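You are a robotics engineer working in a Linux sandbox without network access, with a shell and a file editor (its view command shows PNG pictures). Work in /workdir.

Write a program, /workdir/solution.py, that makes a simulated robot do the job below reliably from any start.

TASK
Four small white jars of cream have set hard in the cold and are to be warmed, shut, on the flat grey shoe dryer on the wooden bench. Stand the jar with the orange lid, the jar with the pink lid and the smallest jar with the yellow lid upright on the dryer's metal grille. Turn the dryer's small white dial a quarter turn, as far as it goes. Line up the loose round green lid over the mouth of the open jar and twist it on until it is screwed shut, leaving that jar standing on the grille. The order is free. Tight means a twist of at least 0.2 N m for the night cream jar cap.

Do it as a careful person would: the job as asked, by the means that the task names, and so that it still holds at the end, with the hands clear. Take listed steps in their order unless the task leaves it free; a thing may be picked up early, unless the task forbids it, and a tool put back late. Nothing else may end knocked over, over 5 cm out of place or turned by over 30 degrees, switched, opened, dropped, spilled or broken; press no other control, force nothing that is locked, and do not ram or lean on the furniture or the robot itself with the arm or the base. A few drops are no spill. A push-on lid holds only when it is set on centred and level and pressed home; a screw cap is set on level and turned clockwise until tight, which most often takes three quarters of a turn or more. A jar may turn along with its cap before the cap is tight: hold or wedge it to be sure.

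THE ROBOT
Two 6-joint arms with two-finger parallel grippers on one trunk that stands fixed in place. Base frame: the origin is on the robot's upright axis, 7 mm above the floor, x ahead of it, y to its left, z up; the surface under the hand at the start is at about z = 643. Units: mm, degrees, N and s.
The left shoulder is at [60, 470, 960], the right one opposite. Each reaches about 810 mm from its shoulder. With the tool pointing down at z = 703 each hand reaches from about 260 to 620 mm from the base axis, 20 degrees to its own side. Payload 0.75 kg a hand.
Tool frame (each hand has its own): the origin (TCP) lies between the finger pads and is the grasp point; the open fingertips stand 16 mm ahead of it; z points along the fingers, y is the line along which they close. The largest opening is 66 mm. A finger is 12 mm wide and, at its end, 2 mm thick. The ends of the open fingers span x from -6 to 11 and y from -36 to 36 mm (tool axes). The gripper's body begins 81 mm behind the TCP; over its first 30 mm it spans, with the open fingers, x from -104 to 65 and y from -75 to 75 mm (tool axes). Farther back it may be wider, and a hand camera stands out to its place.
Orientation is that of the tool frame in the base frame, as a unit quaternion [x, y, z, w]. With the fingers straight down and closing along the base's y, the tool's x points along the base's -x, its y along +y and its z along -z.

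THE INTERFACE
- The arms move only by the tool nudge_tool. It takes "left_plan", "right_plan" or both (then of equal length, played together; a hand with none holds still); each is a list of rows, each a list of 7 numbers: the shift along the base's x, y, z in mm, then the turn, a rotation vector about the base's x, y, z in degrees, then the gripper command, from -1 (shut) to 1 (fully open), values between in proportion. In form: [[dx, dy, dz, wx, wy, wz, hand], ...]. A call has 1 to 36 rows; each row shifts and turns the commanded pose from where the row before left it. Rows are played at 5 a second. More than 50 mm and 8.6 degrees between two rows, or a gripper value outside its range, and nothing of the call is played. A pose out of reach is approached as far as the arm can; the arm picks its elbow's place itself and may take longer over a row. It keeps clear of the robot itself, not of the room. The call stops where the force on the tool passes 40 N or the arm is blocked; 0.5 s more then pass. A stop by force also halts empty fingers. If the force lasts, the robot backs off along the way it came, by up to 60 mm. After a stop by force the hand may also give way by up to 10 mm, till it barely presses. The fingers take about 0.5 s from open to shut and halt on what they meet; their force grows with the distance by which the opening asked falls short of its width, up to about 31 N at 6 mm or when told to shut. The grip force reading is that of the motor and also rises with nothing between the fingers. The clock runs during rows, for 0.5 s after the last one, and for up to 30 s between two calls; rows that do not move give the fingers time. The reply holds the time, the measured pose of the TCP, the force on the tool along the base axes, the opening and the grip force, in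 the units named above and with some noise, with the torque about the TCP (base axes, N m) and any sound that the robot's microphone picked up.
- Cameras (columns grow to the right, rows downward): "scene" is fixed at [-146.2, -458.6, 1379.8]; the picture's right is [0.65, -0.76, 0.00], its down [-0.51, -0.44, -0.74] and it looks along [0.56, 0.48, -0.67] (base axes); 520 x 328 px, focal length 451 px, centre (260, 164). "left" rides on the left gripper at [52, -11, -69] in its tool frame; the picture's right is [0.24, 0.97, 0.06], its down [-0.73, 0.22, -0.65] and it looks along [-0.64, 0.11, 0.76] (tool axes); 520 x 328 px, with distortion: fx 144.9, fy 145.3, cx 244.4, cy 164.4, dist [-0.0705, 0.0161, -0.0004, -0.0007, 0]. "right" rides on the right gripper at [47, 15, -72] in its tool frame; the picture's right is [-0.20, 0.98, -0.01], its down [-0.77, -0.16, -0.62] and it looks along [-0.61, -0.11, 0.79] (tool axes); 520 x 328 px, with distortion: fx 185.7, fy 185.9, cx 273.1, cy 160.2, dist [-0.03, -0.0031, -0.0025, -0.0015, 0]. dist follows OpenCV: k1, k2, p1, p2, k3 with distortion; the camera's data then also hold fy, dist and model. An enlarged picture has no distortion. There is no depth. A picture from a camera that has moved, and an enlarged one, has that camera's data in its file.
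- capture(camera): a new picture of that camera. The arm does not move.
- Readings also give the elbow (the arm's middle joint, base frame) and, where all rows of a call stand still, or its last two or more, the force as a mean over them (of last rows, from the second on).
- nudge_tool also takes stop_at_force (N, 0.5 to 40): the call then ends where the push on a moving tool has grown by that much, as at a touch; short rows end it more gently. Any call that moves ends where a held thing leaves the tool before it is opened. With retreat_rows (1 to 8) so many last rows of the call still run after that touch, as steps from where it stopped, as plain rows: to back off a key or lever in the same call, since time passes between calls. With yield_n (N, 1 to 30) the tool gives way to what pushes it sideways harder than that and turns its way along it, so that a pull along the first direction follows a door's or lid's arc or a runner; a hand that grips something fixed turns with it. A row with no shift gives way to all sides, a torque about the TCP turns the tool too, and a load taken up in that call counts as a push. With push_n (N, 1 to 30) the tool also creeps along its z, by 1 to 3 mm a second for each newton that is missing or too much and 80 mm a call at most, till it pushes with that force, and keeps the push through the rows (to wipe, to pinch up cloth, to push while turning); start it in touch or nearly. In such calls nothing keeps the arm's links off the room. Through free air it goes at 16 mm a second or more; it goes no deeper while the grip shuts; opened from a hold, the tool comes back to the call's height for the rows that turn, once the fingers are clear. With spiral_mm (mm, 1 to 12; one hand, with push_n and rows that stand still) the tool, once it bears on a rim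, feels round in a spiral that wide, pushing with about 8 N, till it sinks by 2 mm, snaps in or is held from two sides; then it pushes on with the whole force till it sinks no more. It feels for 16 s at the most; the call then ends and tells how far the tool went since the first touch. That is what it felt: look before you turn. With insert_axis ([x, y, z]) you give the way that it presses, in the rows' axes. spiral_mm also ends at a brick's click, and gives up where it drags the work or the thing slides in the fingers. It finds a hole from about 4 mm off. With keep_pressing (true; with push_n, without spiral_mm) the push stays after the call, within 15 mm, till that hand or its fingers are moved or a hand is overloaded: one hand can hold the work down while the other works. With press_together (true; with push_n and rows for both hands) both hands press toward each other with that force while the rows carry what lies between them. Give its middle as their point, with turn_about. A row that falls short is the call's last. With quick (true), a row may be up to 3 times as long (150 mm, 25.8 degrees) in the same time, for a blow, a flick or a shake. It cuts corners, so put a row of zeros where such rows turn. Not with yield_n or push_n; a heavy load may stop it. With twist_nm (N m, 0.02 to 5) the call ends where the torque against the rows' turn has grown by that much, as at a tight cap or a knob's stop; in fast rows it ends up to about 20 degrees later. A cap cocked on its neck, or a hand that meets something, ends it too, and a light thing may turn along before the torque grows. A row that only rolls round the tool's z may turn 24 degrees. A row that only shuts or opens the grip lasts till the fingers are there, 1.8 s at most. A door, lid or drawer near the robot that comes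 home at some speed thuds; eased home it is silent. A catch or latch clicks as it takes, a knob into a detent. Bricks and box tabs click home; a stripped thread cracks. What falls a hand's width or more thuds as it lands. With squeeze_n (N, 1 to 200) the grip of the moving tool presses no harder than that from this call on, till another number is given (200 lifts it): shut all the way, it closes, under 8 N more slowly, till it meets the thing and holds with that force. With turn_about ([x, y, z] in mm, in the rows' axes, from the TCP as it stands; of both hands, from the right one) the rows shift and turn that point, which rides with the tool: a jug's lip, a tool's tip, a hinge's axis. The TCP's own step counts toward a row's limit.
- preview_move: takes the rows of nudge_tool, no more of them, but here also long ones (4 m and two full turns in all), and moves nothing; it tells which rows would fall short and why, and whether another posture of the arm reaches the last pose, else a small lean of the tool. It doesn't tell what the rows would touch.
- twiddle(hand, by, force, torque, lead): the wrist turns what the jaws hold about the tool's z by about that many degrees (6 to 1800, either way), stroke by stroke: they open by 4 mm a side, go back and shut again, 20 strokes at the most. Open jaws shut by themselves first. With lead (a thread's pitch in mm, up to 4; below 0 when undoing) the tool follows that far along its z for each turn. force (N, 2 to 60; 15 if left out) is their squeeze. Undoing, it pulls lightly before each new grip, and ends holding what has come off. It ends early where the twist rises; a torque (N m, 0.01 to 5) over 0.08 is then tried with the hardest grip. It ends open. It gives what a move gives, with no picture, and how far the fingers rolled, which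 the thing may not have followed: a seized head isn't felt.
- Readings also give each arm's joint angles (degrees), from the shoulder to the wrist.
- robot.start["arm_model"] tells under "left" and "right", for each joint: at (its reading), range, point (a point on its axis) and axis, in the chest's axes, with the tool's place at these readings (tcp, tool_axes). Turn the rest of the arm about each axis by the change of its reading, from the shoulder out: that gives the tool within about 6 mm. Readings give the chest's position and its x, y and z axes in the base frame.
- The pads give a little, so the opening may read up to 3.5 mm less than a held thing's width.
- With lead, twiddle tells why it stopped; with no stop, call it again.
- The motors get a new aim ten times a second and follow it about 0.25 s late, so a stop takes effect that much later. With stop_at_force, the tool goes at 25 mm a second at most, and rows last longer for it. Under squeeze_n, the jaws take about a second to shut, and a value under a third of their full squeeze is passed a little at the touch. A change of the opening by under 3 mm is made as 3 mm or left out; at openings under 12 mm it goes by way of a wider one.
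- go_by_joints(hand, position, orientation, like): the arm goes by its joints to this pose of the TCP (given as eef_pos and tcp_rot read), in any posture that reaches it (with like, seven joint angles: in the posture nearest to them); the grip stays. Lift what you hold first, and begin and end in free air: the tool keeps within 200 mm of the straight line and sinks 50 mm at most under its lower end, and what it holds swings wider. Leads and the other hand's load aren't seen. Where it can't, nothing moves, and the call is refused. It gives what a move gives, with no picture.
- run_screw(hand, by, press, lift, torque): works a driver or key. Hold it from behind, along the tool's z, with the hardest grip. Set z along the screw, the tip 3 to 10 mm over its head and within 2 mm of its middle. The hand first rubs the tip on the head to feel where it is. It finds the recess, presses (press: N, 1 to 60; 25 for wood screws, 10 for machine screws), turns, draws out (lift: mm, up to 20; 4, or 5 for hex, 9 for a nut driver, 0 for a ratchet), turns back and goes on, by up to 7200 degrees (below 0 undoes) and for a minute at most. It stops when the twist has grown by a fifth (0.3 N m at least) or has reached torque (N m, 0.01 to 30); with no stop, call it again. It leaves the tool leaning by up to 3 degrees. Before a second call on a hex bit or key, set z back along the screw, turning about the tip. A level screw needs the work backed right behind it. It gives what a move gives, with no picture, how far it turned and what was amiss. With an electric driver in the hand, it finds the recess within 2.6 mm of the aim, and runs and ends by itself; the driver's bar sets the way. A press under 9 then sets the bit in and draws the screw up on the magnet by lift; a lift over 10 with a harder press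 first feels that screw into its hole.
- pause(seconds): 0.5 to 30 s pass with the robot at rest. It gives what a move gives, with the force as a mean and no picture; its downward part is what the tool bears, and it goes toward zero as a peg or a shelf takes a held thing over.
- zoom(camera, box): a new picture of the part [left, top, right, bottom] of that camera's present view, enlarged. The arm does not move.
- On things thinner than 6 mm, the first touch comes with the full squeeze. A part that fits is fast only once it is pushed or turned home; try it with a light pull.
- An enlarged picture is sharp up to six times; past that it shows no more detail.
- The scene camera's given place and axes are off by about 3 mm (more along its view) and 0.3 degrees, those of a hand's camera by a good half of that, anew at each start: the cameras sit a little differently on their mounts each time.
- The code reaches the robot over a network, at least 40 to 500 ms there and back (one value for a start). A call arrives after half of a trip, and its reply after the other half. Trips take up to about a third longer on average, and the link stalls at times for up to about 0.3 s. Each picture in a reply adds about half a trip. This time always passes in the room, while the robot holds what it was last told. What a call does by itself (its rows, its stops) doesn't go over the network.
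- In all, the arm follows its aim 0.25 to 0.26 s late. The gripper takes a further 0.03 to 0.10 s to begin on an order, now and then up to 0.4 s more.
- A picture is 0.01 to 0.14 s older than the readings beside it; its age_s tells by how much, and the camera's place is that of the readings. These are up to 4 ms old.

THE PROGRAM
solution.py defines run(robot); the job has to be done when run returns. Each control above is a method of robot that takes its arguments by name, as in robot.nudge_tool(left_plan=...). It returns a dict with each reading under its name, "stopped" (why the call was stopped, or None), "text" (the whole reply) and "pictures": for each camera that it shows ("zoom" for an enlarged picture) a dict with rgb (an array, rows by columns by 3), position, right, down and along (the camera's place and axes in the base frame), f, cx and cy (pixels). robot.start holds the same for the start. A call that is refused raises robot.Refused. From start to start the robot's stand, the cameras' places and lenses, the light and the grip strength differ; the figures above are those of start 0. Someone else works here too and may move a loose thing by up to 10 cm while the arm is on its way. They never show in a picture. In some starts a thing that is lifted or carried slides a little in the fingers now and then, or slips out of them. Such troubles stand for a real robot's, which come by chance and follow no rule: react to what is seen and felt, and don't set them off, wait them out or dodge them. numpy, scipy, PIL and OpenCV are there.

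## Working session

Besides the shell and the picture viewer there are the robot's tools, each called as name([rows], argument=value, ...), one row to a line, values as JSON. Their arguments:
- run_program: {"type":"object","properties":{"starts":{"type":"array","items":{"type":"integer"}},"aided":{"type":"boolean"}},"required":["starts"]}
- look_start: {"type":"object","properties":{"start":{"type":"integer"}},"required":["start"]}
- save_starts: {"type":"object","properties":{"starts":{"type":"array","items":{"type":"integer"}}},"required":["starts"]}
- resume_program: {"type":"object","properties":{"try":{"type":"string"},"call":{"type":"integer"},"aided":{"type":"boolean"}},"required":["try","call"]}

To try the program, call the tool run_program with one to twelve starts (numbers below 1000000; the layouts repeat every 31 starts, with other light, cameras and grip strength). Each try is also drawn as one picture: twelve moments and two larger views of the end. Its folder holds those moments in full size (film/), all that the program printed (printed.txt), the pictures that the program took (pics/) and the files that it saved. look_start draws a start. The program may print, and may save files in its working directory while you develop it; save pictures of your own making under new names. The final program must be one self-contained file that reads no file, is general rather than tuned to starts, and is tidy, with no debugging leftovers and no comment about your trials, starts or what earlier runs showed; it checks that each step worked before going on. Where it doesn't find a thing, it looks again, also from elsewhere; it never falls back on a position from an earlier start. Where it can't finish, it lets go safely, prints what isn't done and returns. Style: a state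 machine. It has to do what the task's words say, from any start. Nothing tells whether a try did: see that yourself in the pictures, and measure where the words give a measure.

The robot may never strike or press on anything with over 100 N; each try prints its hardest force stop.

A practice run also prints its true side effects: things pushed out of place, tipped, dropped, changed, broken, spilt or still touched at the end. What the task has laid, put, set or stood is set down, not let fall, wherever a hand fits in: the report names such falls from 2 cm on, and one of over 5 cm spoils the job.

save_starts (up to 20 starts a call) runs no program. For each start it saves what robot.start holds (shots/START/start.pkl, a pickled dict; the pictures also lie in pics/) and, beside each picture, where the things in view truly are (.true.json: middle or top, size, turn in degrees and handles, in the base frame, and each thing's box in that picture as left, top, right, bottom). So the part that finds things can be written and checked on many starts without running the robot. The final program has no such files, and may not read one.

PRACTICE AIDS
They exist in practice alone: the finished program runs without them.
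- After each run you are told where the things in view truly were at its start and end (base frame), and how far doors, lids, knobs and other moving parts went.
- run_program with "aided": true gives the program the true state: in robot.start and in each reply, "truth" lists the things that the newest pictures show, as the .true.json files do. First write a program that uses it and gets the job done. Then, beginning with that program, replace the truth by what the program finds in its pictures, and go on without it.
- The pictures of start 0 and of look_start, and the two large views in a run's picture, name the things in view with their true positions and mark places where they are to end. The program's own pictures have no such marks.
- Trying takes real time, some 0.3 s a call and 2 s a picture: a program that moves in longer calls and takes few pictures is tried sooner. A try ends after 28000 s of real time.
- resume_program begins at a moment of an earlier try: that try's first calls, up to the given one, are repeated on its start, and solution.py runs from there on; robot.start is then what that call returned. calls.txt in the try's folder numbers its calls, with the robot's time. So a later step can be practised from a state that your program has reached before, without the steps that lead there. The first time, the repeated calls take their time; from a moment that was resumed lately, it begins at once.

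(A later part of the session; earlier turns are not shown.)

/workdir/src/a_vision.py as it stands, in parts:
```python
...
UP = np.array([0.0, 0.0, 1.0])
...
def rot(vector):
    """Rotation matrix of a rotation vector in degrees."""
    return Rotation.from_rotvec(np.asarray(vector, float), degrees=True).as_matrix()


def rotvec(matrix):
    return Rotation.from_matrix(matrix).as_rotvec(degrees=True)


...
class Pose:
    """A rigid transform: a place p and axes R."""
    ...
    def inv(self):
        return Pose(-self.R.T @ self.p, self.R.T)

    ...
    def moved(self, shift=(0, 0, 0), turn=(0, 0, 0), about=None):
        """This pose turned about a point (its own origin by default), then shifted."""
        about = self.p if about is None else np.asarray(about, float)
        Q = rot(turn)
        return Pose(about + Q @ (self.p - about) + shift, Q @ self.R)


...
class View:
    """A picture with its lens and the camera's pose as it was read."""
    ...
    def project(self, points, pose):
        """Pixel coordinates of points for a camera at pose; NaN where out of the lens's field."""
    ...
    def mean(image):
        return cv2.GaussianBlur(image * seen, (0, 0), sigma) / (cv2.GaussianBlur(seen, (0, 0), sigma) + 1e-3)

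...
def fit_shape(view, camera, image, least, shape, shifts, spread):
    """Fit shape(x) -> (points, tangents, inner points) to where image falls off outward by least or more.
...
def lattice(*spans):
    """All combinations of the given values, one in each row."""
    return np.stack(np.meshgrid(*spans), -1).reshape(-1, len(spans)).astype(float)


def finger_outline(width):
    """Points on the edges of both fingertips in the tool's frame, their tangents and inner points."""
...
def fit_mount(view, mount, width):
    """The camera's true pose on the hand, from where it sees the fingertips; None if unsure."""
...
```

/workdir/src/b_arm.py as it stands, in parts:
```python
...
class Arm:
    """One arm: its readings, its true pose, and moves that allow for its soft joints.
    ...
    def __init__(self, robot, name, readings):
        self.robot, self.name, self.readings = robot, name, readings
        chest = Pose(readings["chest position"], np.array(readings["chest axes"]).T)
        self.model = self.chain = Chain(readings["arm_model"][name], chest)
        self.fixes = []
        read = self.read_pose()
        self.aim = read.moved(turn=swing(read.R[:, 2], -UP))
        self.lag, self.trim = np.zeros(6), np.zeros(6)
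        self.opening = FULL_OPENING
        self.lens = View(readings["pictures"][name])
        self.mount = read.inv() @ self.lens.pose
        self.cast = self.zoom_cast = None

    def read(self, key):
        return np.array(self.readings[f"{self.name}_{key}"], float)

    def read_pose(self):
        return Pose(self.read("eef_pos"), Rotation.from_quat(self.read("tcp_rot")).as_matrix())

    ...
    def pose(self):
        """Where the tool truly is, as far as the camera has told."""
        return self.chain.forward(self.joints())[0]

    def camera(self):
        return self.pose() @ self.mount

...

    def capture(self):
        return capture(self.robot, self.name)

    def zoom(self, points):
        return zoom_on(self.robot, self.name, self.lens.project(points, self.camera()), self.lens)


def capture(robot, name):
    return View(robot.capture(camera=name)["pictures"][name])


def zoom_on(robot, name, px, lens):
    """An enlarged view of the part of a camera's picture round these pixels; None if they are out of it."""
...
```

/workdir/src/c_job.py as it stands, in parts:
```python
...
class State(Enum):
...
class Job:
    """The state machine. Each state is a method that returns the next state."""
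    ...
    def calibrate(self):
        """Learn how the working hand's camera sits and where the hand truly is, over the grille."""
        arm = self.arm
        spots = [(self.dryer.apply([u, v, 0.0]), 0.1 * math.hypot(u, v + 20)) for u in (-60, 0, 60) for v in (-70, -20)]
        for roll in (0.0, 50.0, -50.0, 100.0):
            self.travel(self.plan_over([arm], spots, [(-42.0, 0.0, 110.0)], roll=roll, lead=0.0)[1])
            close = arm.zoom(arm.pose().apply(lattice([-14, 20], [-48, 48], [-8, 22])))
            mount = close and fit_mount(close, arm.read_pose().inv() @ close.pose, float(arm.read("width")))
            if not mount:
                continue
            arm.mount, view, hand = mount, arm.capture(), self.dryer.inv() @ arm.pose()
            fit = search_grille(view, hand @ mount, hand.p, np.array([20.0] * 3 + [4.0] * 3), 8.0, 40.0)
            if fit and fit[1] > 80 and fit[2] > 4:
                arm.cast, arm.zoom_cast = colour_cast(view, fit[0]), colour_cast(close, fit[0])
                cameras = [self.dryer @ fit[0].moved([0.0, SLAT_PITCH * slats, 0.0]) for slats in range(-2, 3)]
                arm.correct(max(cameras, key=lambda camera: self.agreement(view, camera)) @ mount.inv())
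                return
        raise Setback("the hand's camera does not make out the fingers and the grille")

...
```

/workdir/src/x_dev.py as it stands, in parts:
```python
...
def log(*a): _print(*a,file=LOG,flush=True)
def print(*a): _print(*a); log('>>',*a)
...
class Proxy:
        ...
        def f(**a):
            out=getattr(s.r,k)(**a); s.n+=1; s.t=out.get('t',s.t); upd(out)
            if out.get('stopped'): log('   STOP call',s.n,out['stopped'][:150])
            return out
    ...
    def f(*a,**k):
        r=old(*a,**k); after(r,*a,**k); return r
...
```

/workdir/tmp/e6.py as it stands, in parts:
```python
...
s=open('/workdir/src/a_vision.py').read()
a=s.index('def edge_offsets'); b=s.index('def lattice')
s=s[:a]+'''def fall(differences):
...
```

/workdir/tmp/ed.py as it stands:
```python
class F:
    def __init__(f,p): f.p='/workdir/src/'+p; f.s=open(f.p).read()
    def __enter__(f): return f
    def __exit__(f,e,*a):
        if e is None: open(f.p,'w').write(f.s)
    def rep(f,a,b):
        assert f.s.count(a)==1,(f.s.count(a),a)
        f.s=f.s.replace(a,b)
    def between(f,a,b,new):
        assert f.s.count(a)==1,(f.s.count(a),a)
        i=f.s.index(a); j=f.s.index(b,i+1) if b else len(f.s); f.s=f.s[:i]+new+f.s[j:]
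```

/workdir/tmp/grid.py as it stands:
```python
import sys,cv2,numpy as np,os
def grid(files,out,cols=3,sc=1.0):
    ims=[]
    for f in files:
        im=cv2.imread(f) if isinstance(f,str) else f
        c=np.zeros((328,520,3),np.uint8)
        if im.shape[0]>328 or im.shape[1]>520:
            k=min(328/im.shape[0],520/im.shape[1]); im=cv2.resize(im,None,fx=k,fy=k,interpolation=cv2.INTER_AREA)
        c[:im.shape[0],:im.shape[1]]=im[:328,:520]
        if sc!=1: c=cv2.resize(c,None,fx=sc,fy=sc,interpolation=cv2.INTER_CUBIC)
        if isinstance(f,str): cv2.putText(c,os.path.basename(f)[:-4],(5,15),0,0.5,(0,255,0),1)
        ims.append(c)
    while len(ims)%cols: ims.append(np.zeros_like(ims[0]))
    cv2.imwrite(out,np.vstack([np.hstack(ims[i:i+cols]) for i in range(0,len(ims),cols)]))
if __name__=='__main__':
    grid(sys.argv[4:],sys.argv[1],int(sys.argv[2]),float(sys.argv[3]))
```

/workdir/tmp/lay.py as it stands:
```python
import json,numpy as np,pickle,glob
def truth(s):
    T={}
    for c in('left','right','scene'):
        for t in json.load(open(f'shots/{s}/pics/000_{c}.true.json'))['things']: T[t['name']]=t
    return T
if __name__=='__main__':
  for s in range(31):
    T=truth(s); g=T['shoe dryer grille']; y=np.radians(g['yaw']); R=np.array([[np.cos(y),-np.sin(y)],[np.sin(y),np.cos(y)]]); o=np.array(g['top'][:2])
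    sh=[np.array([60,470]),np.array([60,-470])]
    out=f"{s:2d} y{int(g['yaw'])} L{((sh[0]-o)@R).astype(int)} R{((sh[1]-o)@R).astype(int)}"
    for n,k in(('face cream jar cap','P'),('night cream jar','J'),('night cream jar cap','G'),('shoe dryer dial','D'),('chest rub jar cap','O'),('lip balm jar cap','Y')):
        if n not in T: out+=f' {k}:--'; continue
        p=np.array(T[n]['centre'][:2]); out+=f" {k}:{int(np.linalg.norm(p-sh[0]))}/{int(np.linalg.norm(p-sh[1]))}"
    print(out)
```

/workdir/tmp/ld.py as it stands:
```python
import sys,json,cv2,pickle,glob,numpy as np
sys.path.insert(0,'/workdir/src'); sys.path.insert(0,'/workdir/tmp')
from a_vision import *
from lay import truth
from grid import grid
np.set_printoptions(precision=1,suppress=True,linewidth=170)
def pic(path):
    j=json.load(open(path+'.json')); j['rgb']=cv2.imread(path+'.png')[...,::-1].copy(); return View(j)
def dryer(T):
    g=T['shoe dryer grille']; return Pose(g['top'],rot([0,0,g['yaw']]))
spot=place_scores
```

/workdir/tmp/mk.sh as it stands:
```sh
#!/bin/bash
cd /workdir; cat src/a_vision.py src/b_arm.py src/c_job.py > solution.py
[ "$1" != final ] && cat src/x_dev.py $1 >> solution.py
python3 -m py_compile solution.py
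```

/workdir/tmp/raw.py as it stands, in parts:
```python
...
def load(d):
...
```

```bash
cd /workdir; cat > tmp/v9.py <<'E'
from ld import *
np.set_printoptions(precision=2)
for d,e in pickle.load(open('tmp/v8.pkl','rb')):
    v=View(e['pic']); m=v.pose; w=e['more'][0]; P,T,I=finger_outline(w); span=np.arange(-8.,8.1); img=-v.log.mean(2)
    st=pickle.load(open(d+'/snap.pkl','rb'))['start']
    ms=[Pose(st[n+'_eef_pos'],Rotation.from_quat(st[n+'_tcp_rot']).as_matrix()).inv()@View(st['pictures'][n]).pose for n in('left','right')]
    m0=min(ms,key=lambda a:np.linalg.norm(a.p-m.p))
    def sh(x): 
        Q=rot(x[3:]); return P@Q.T+x[:3],T,I+x[:3]
    c=fit_shape(v,m,img,0.12,sh,lattice(span,span,span[::2]),[10.]*3+[1.]*3)
    print(d[5:],m.p-m0.p,rotvec(m.R@m0.R.T),*[f'| {r[0]} {r[1].mean():.2f} {r[1].reshape(6,-1).mean(1)[[0,3]].min():.2f}' for r in (c,)])
E
python3 tmp/v9.py; grep -n "zoom" runs/053_start170/calls.txt | head -3 | cut -c1-600
```

```text
035_start29 [ 0.19  0.11 -0.17] [0.   0.02 0.02] | [ 3.51  0.95 -1.68 -0.61 -0.05 -0.01] 0.88 0.83
036_start30 [ 108.52 -138.33  130.91] [  2.77 -11.55 -86.41] | [ 0.79  0.34 -0.65 -0.51  0.02 -0.03] 0.99 1.00
038_start114 [-0.41  0.38  0.63] [-0.02 -0.02 -0.1 ] | [-2.76  1.06  6.01  0.62 -0.01 -0.09] 0.89 1.00
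038_start122 [-0.76  0.11  0.82] [ 0.05  0.05 -0.09] | [-1.22  0.61  1.23  0.43 -0.09 -0.2 ] 0.79 1.00
039_start127 [-0.33 -0.18  0.18] [-0.03  0.07 -0.04] | [ 2.51  0.75  1.47 -0.46  0.02 -0.06] 0.78 0.83
039_start128 [-0.23  0.12  0.1 ] [-0.1  -0.04 -0.06] | [ 3.45  1.95 -3.12 -0.61 -0.08  0.07] 0.92 1.00
039_start128 [0.07 0.5  0.23] [-0.01 -0.07  0.02] | [ 3.67  2.13 -2.96 -0.59 -0.01  0.13] 0.92 1.00
041_start127 [-0.46  0.   -1.09] [ 0.    0.05 -0.13] | [ 2.4   0.93  0.19 -0.46 -0.03 -0.16] 0.76 0.75
041_start128 [0.16 0.09 0.37] [-0.02 -0.04 -0.1 ] | [ 3.48  2.62 -1.63 -0.3  -0.06  0.42] 0.72 0.83
047_start201 [-0.24  0.19  0.51] [ 0.01 -0.36 -0.29] | [-1.42  1.5  -0.12  0.48  0.01 -0.53] 0.92 1.00
047_start203 [-0.83 -0.11  0.94] [ 0.02 -0.2  -0.04] | [-2.22 -0.06  2.65  0.45 -0.08 -0.15] 0.76 1.00
052_start140 [ 0.12 -0.28  0.29] [ 0.08 -0.24  0.1 ] | [-0.08  1.93 -0.38  0.58 -0.07 -0.43] 0.68 0.92
053_start166 [-0.76 -0.42  0.96] [-0.   -0.09 -0.01] | [-0.84  0.08  1.21  0.43 -0.16 -0.  ] 0.72 1.00
053_start170 [-1.27  0.    0.95] [ 0.02 -0.16  0.13] | [-2.63  1.77  0.23  0.6  -0.07 -0.2 ] 0.81 1.00
053_start170 [ 0.21 -0.23  0.49] [ 0.12 -0.14 -0.06] | [-1.3   1.51 -0.28  0.5   0.02 -0.24] 0.89 1.00
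053_start170 [ 0.04  0.23 -0.15] [ 0.1  -0.04 -0.02] | [-1.38  2.09 -0.7   0.72  0.03 -0.08] 0.97 1.00
053_start170 [-0.06  0.09 -0.18] [-0.04 -0.08  0.01] | [-1.5   2.12 -0.86  0.64  0.02  0.01] 0.96 1.00
057_start166 [-1.22 -0.6   1.1 ] [ 0.05 -0.04 -0.  ] | [-1.21 -0.18  1.38  0.45 -0.12 -0.  ] 0.74 1.00
057_start166 [-0.96  0.65 -0.36] [ 0.32  0.21 -0.11] | [-0.76  0.64 -0.    0.32  0.04 -0.06] 0.76 0.75
8:8 9.3 s zoom
9:9 9.8 s zoom
13:13 15.7 s zoom
```

```bash
cd /workdir/tmp && python3 - <<'E'
from ed import F
with F('a_vision.py') as f:
    f.between('''    span = np.arange(-8.0, 8.1)
''','''def round_outline''','''    span, skew = np.arange(-8.0, 8.1), np.sign(points[:, 1:2]) * UP

    def shape(x):
        return points + x[:3] + x[3] * skew, tangents, inner + x[:3]

    x, found = fit_shape(view, mount, -view.log.mean(2), 0.12, shape, lattice(span, span, span[::2]), [10, 10, 10, 0.6])
    found = found.reshape(6, -1).mean(1)
    return mount.moved(-x[:3]) if found.mean() > 0.65 and min(found[0], found[3]) > 0.4 else None


''')
E
cd /workdir; cat > tmp/v10.py <<'E'
from ld import *
np.set_printoptions(precision=2)
for d,e in pickle.load(open('tmp/v8.pkl','rb')):
    v=View(e['pic']); r=fit_mount(v,v.pose,e['more'][0]); print(d[5:],r and r.p)
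E
python3 tmp/v10.py
cat > tmp/e2.py <<'E'
_z=Arm.zoom; _c=Arm.capture
def drift(s,v,k):
    if v is not None:
        if not hasattr(s,'m0'): s.m0=Pose(JOB.robot.start[s.name+'_eef_pos'],Rotation.from_quat(JOB.robot.start[s.name+'_tcp_rot']).as_matrix()).inv()@s.lens.pose
        h=v.pose@s.m0.inv(); r=s.read_pose(); log('   drift',k,h.p-r.p,rotvec(h.R@r.R.T))
    return v
Arm.zoom=lambda s,p: drift(s,_z(s,p),'z'); Arm.capture=lambda s: drift(s,_c(s),'c')
def screw(self):
    print(list(self.robot.capture(camera='right')), list(self.robot.zoom(camera='right',box=[0,0,100,100])))
    return State.END
Job.screw=screw
E
bash tmp/mk.sh tmp/e2.py
```

```text
035_start29 [ 45.21 -12.87 -71.78]
036_start30 [ 55.51 -11.31 -73.22]
038_start114 [ 59.79  10.12 -80.54]
038_start122 [ 50.28  18.34 -73.87]
039_start127 [ 48.84 -14.11 -70.66]
039_start128 [ 47.29 -12.17 -67.57]
039_start128 [ 47.36 -11.92 -67.61]
041_start127 None
041_start128 [ 47.7  -12.64 -68.88]
047_start201 [ 53.93   8.18 -69.04]
047_start203 [ 49.43  14.73 -70.7 ]
052_start140 [ 52.69  17.72 -70.62]
053_start166 [ 46.01  17.52 -73.84]
053_start170 [ 51.68  11.42 -67.98]
053_start170 [ 51.73  11.33 -68.07]
053_start170 [ 51.62  11.31 -68.24]
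053_start170 [ 51.62  11.15 -68.07]
057_start166 [ 45.93  17.61 -73.85]
057_start166 None
```

run_program(starts=[170], aided=true)

```text
start 170: the program ran to its end; ended at 63 s after 53 calls; force stops 0; side effects: cap of jar is still touched; picture: runs/058_start170/film.png
truly, at the start (base frame, mm): chest rub jar middle [423.0, -624.0, 678.0], turned -171.0 degrees; shoe dryer grille top [581.0, -349.0, 702.0], turned -96.0 degrees; lip balm jar middle [536.0, -636.0, 667.0], turned 170.0 degrees; face cream jar middle [485.0, -144.0, 677.0], turned 166.0 degrees; shoe dryer dial middle [453.0, -521.0, 752.0], turned to 0.0 degrees (shut 0.0, open 90.0); night cream jar middle [495.0, -259.0, 729.0], turned 174.0 degrees; night cream jar cap middle [478.0, -429.0, 708.0], turned 174.0 degrees; face cream jar cap middle [485.0, -144.0, 699.0], turned 166.0 degrees; shoe dryer middle [578.0, -383.0, 697.0], turned -96.0 degrees; chest rub jar cap middle [423.0, -624.0, 701.0], turned -171.0 degrees; lip balm jar cap middle [536.0, -636.0, 679.0], turned 170.0 degrees
truly, at the end (base frame, mm): chest rub jar middle [423.0, -624.0, 678.0], turned -171.0 degrees; shoe dryer grille top [581.0, -349.0, 702.0], turned -96.0 degrees; lip balm jar middle [536.0, -636.0, 667.0], turned 170.0 degrees; face cream jar middle [485.0, -144.0, 677.0], turned 166.0 degrees; shoe dryer dial middle [453.0, -521.0, 752.0], turned to 0.0 degrees (shut 0.0, open 90.0); night cream jar middle [502.0, -256.0, 729.0], turned 170.0 degrees; night cream jar cap middle [502.0, -256.0, 758.0], turned -66.0 degrees; face cream jar cap middle [485.0, -144.0, 699.0], turned 166.0 degrees; shoe dryer middle [578.0, -383.0, 697.0], turned -96.0 degrees; rubber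 duck middle [771.0, -173.0, 690.0], turned 169.0 degrees; chest rub jar cap middle [423.0, -624.0, 701.0], turned -171.0 degrees; lip balm jar cap middle [536.0, -636.0, 679.0], turned 170.0 degrees
truly, parts that move: shoe dryer dial turns from 0 (shut) to 90 (open) degrees: 0 at the start, 0 to 0 on the way, 0 at the end
['stopped', 'text', 'taken', 'truth', 'pictures'] ['stopped', 'text', '2.91 times; it has an f, cx and cy of its own', 'truth', 'pictures']
```

```bash
cd /workdir; cat runs/058_start170/log.txt | cut -c1-140
```

```text
== SURVEY call 0 t 0 cpu 0
  noted orange[ 291. -132.]e3 yellow[291. -18.]e3 pink[-192. -117.]e1 green[ 90. -96.]e1 open[-81. -96.]e1
== FREE_LID call 9 t 8.9 cpu 1
== BRING_NEAR call 9 t 8.9 cpu 1
  plan right [ 14. -60. 110.] lean 0 q [13. 35. 88. -0. 57. -0.] gap 56.0
   drift z [-0.2  0.2  0.1] [ 0.1 -0.2 -0. ]
   drift c [-0.2  0.2  0.1] [ 0.1 -0.2 -0. ]
  agree -0.27 [-20.9  -2.3  -2.1]
  agree 1.87 [-1.  -4.3 -2.1]
  agree -0.83 [18.9 -6.4 -2.1]
  correct [-1.  -4.3 -2.1] [ 2.2  1.9 -2.5]
== TAKE_LID call 15 t 16.4 cpu 2
  plan right [ 90. -93.  26.] lean 0 q [  7.  37. 104.  -3.  38.  10.] gap 10.0
   drift c [-0.1 -0.7 -0.5] [-0.1 -0.2 -0.1]
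  correct [-0.2 -0.5 -1.3] [ 0.   0.1 -0. ]
   drift z [-0.1 -0.7 -0.5] [-0.1 -0.2 -0.1]
  measure green [ 89.7 -95.6  12.2] err [-0.6 -1.5 -0. ]
   drift z [0.  0.5 0.1] [ 0.1 -0.1  0. ]
  measure green [ 91.1 -95.8  11.5] err [ 0.7 -1.7 -0.7]
  shut 54.4 grip 32.8
   drift z [ 0.1  0.1 -0. ] [ 0.  -0.1  0.1]
   drift z [ 0.2  0.  -0. ] [-0.  -0.1 -0. ]
  load [ 2.6 -0.1  4.2] [  0.1   0.1 -57. ] w 54.4 z 28.7 err [ 1.2 -2.3 -0.5]
== SET_LID call 28 t 31.7 cpu 3
  plan right [ -8. -51.  87.] lean 0 q [ 17.  39.  84.  -3.  55. -99.] gap 65.0
   drift c [0.  0.3 0.1] [ 0.2  0.  -0. ]
  correct [-1.2  0.6  1.7] [ 0.1 -0.1  0.1]
   drift z [0.  0.3 0.1] [ 0.2  0.  -0. ]
  measure open [-79.9 -95.7  54.3] err [ 0.6 -0.8  0.3]
   drift z [0.  0.3 0.1] [ 0.2  0.  -0. ]
  load [2.4 0.  4.7] [  0.1   0.1 -57. ] w 54.4 z 83.4 err [ 1.2 -1.1 -0.9]
   drift c [-0.3  0.3  0.1] [ 0.2  0.  -0.1]
  correct [0.2 0.1 0.2] [ 0.1 -0.  -0. ]
  hook miss [-1.1 -0.3 -0.9] F [-14.  -7.   4.] jar [-82. -93.] cap [-82. -95.  63.] t22 rel 241
  hook miss [ 1.5 -1.1 -0.8] F [-15.  -7.   4.] jar [-84. -90.] cap [-82. -90.  60.] t16 rel 242
  hook miss [ 1.1 -1.8  0.1] F [-16.  -9.   4.] jar [-83. -89.] cap [-82. -89.  58.] t8 rel 242
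  hook miss [ 1.  -0.7  0.4] F [-17.  -8.   5.] jar [-84. -88.] cap [-84. -88.  56.] t3 rel 236
  hook miss [ 1.9 -0.1  1.6] F [-16.  -9.   5.] jar [-84. -88.] cap [-84. -88.  56.] t3 rel 236
   drift c [-0.3  0.4  0.1] [0.2 0.1 0.1]
  correct [-0.   0.2  0.2] [0.  0.  0.1]
   drift z [-0.3  0.3  0.1] [0.2 0.1 0.1]
  load [-0.8 -0.6  4.4] [ -2.8  -1.4 -56.9] w 54.4 z 60.7 err [-2.1 -2.  -1.5]
>> ['stopped', 'text', 'taken', 'truth', 'pictures'] ['stopped', 'text', '2.91 times; it has an f, cx and cy of its own', 'truth', 'pictures
end call 53 t 60.7 cpu 4 jar [-84. -88.] cap [-84. -88.  56.] t3 rel 236
```

```bash
cd /workdir/tmp && python3 - <<'E'
from ed import F
with F('b_arm.py') as f:
    f.rep("self.mount = read.inv() @ self.lens.pose","self.mount = self.read_mount = read.inv() @ self.lens.pose")
    f.between('''    def capture(self):''','''def capture(robot''','''    def take_in(self, view):
        """Bring the read pose up to the time of a view, as the arm may have settled since. Returns the view."""
        if view:
            hand = view.pose @ self.read_mount.inv()
            self.readings[f"{self.name}_eef_pos"] = hand.p
            self.readings[f"{self.name}_tcp_rot"] = Rotation.from_matrix(hand.R).as_quat()
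        return view

    def capture(self):
        return self.take_in(capture(self.robot, self.name))

    def zoom(self, points):
        return self.take_in(zoom_on(self.robot, self.name, self.lens.project(points, self.camera()), self.lens))


''')
with F('c_job.py') as f:
    f.rep("arm.read_pose().inv() @ close.pose","arm.read_mount")
E
cd /workdir; bash tmp/mk.sh; awk 'length>120' src/[abc]*.py
cat > tmp/v11.py <<'E'
import sys,re,glob,numpy as np
np.set_printoptions(precision=2,suppress=True)
for run in sys.argv[1:]:
    E=[];H=[];Dv=[]
    for f in glob.glob(f'runs/{run}_*/log.txt'):
        e=[]
        for l in open(f):
            m=re.match(r'  measure (\w+) \[(.*?)\] err \[(.*?)\]',l)
            if m:
                x=np.array(m[3].split(),float)
                if abs(x).max()<8: e.append(x)
                if m[1]=='greenJ': H.append(float(m[2].split()[2]))
        E+=e; Dv+=list(e-np.median(e,0))
    print(run,'rms',np.sqrt(np.mean(np.square(E),0)),'within start',np.std(Dv,0),'lid height',np.percentile(H,[0,5,25,50,75,95,100]))
E
python3 tmp/v11.py 052 053
```

```text
052 rms [0.85 1.39 0.86] within start [0.66 1.12 0.81] lid height [55.8  57.16 57.7  58.1  58.5  59.3  61.5 ]
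053 rms [0.87 1.45 0.94] within start [0.69 1.24 0.87] lid height [56.5  56.9  57.7  58.3  58.7  59.22 59.7 ]
```

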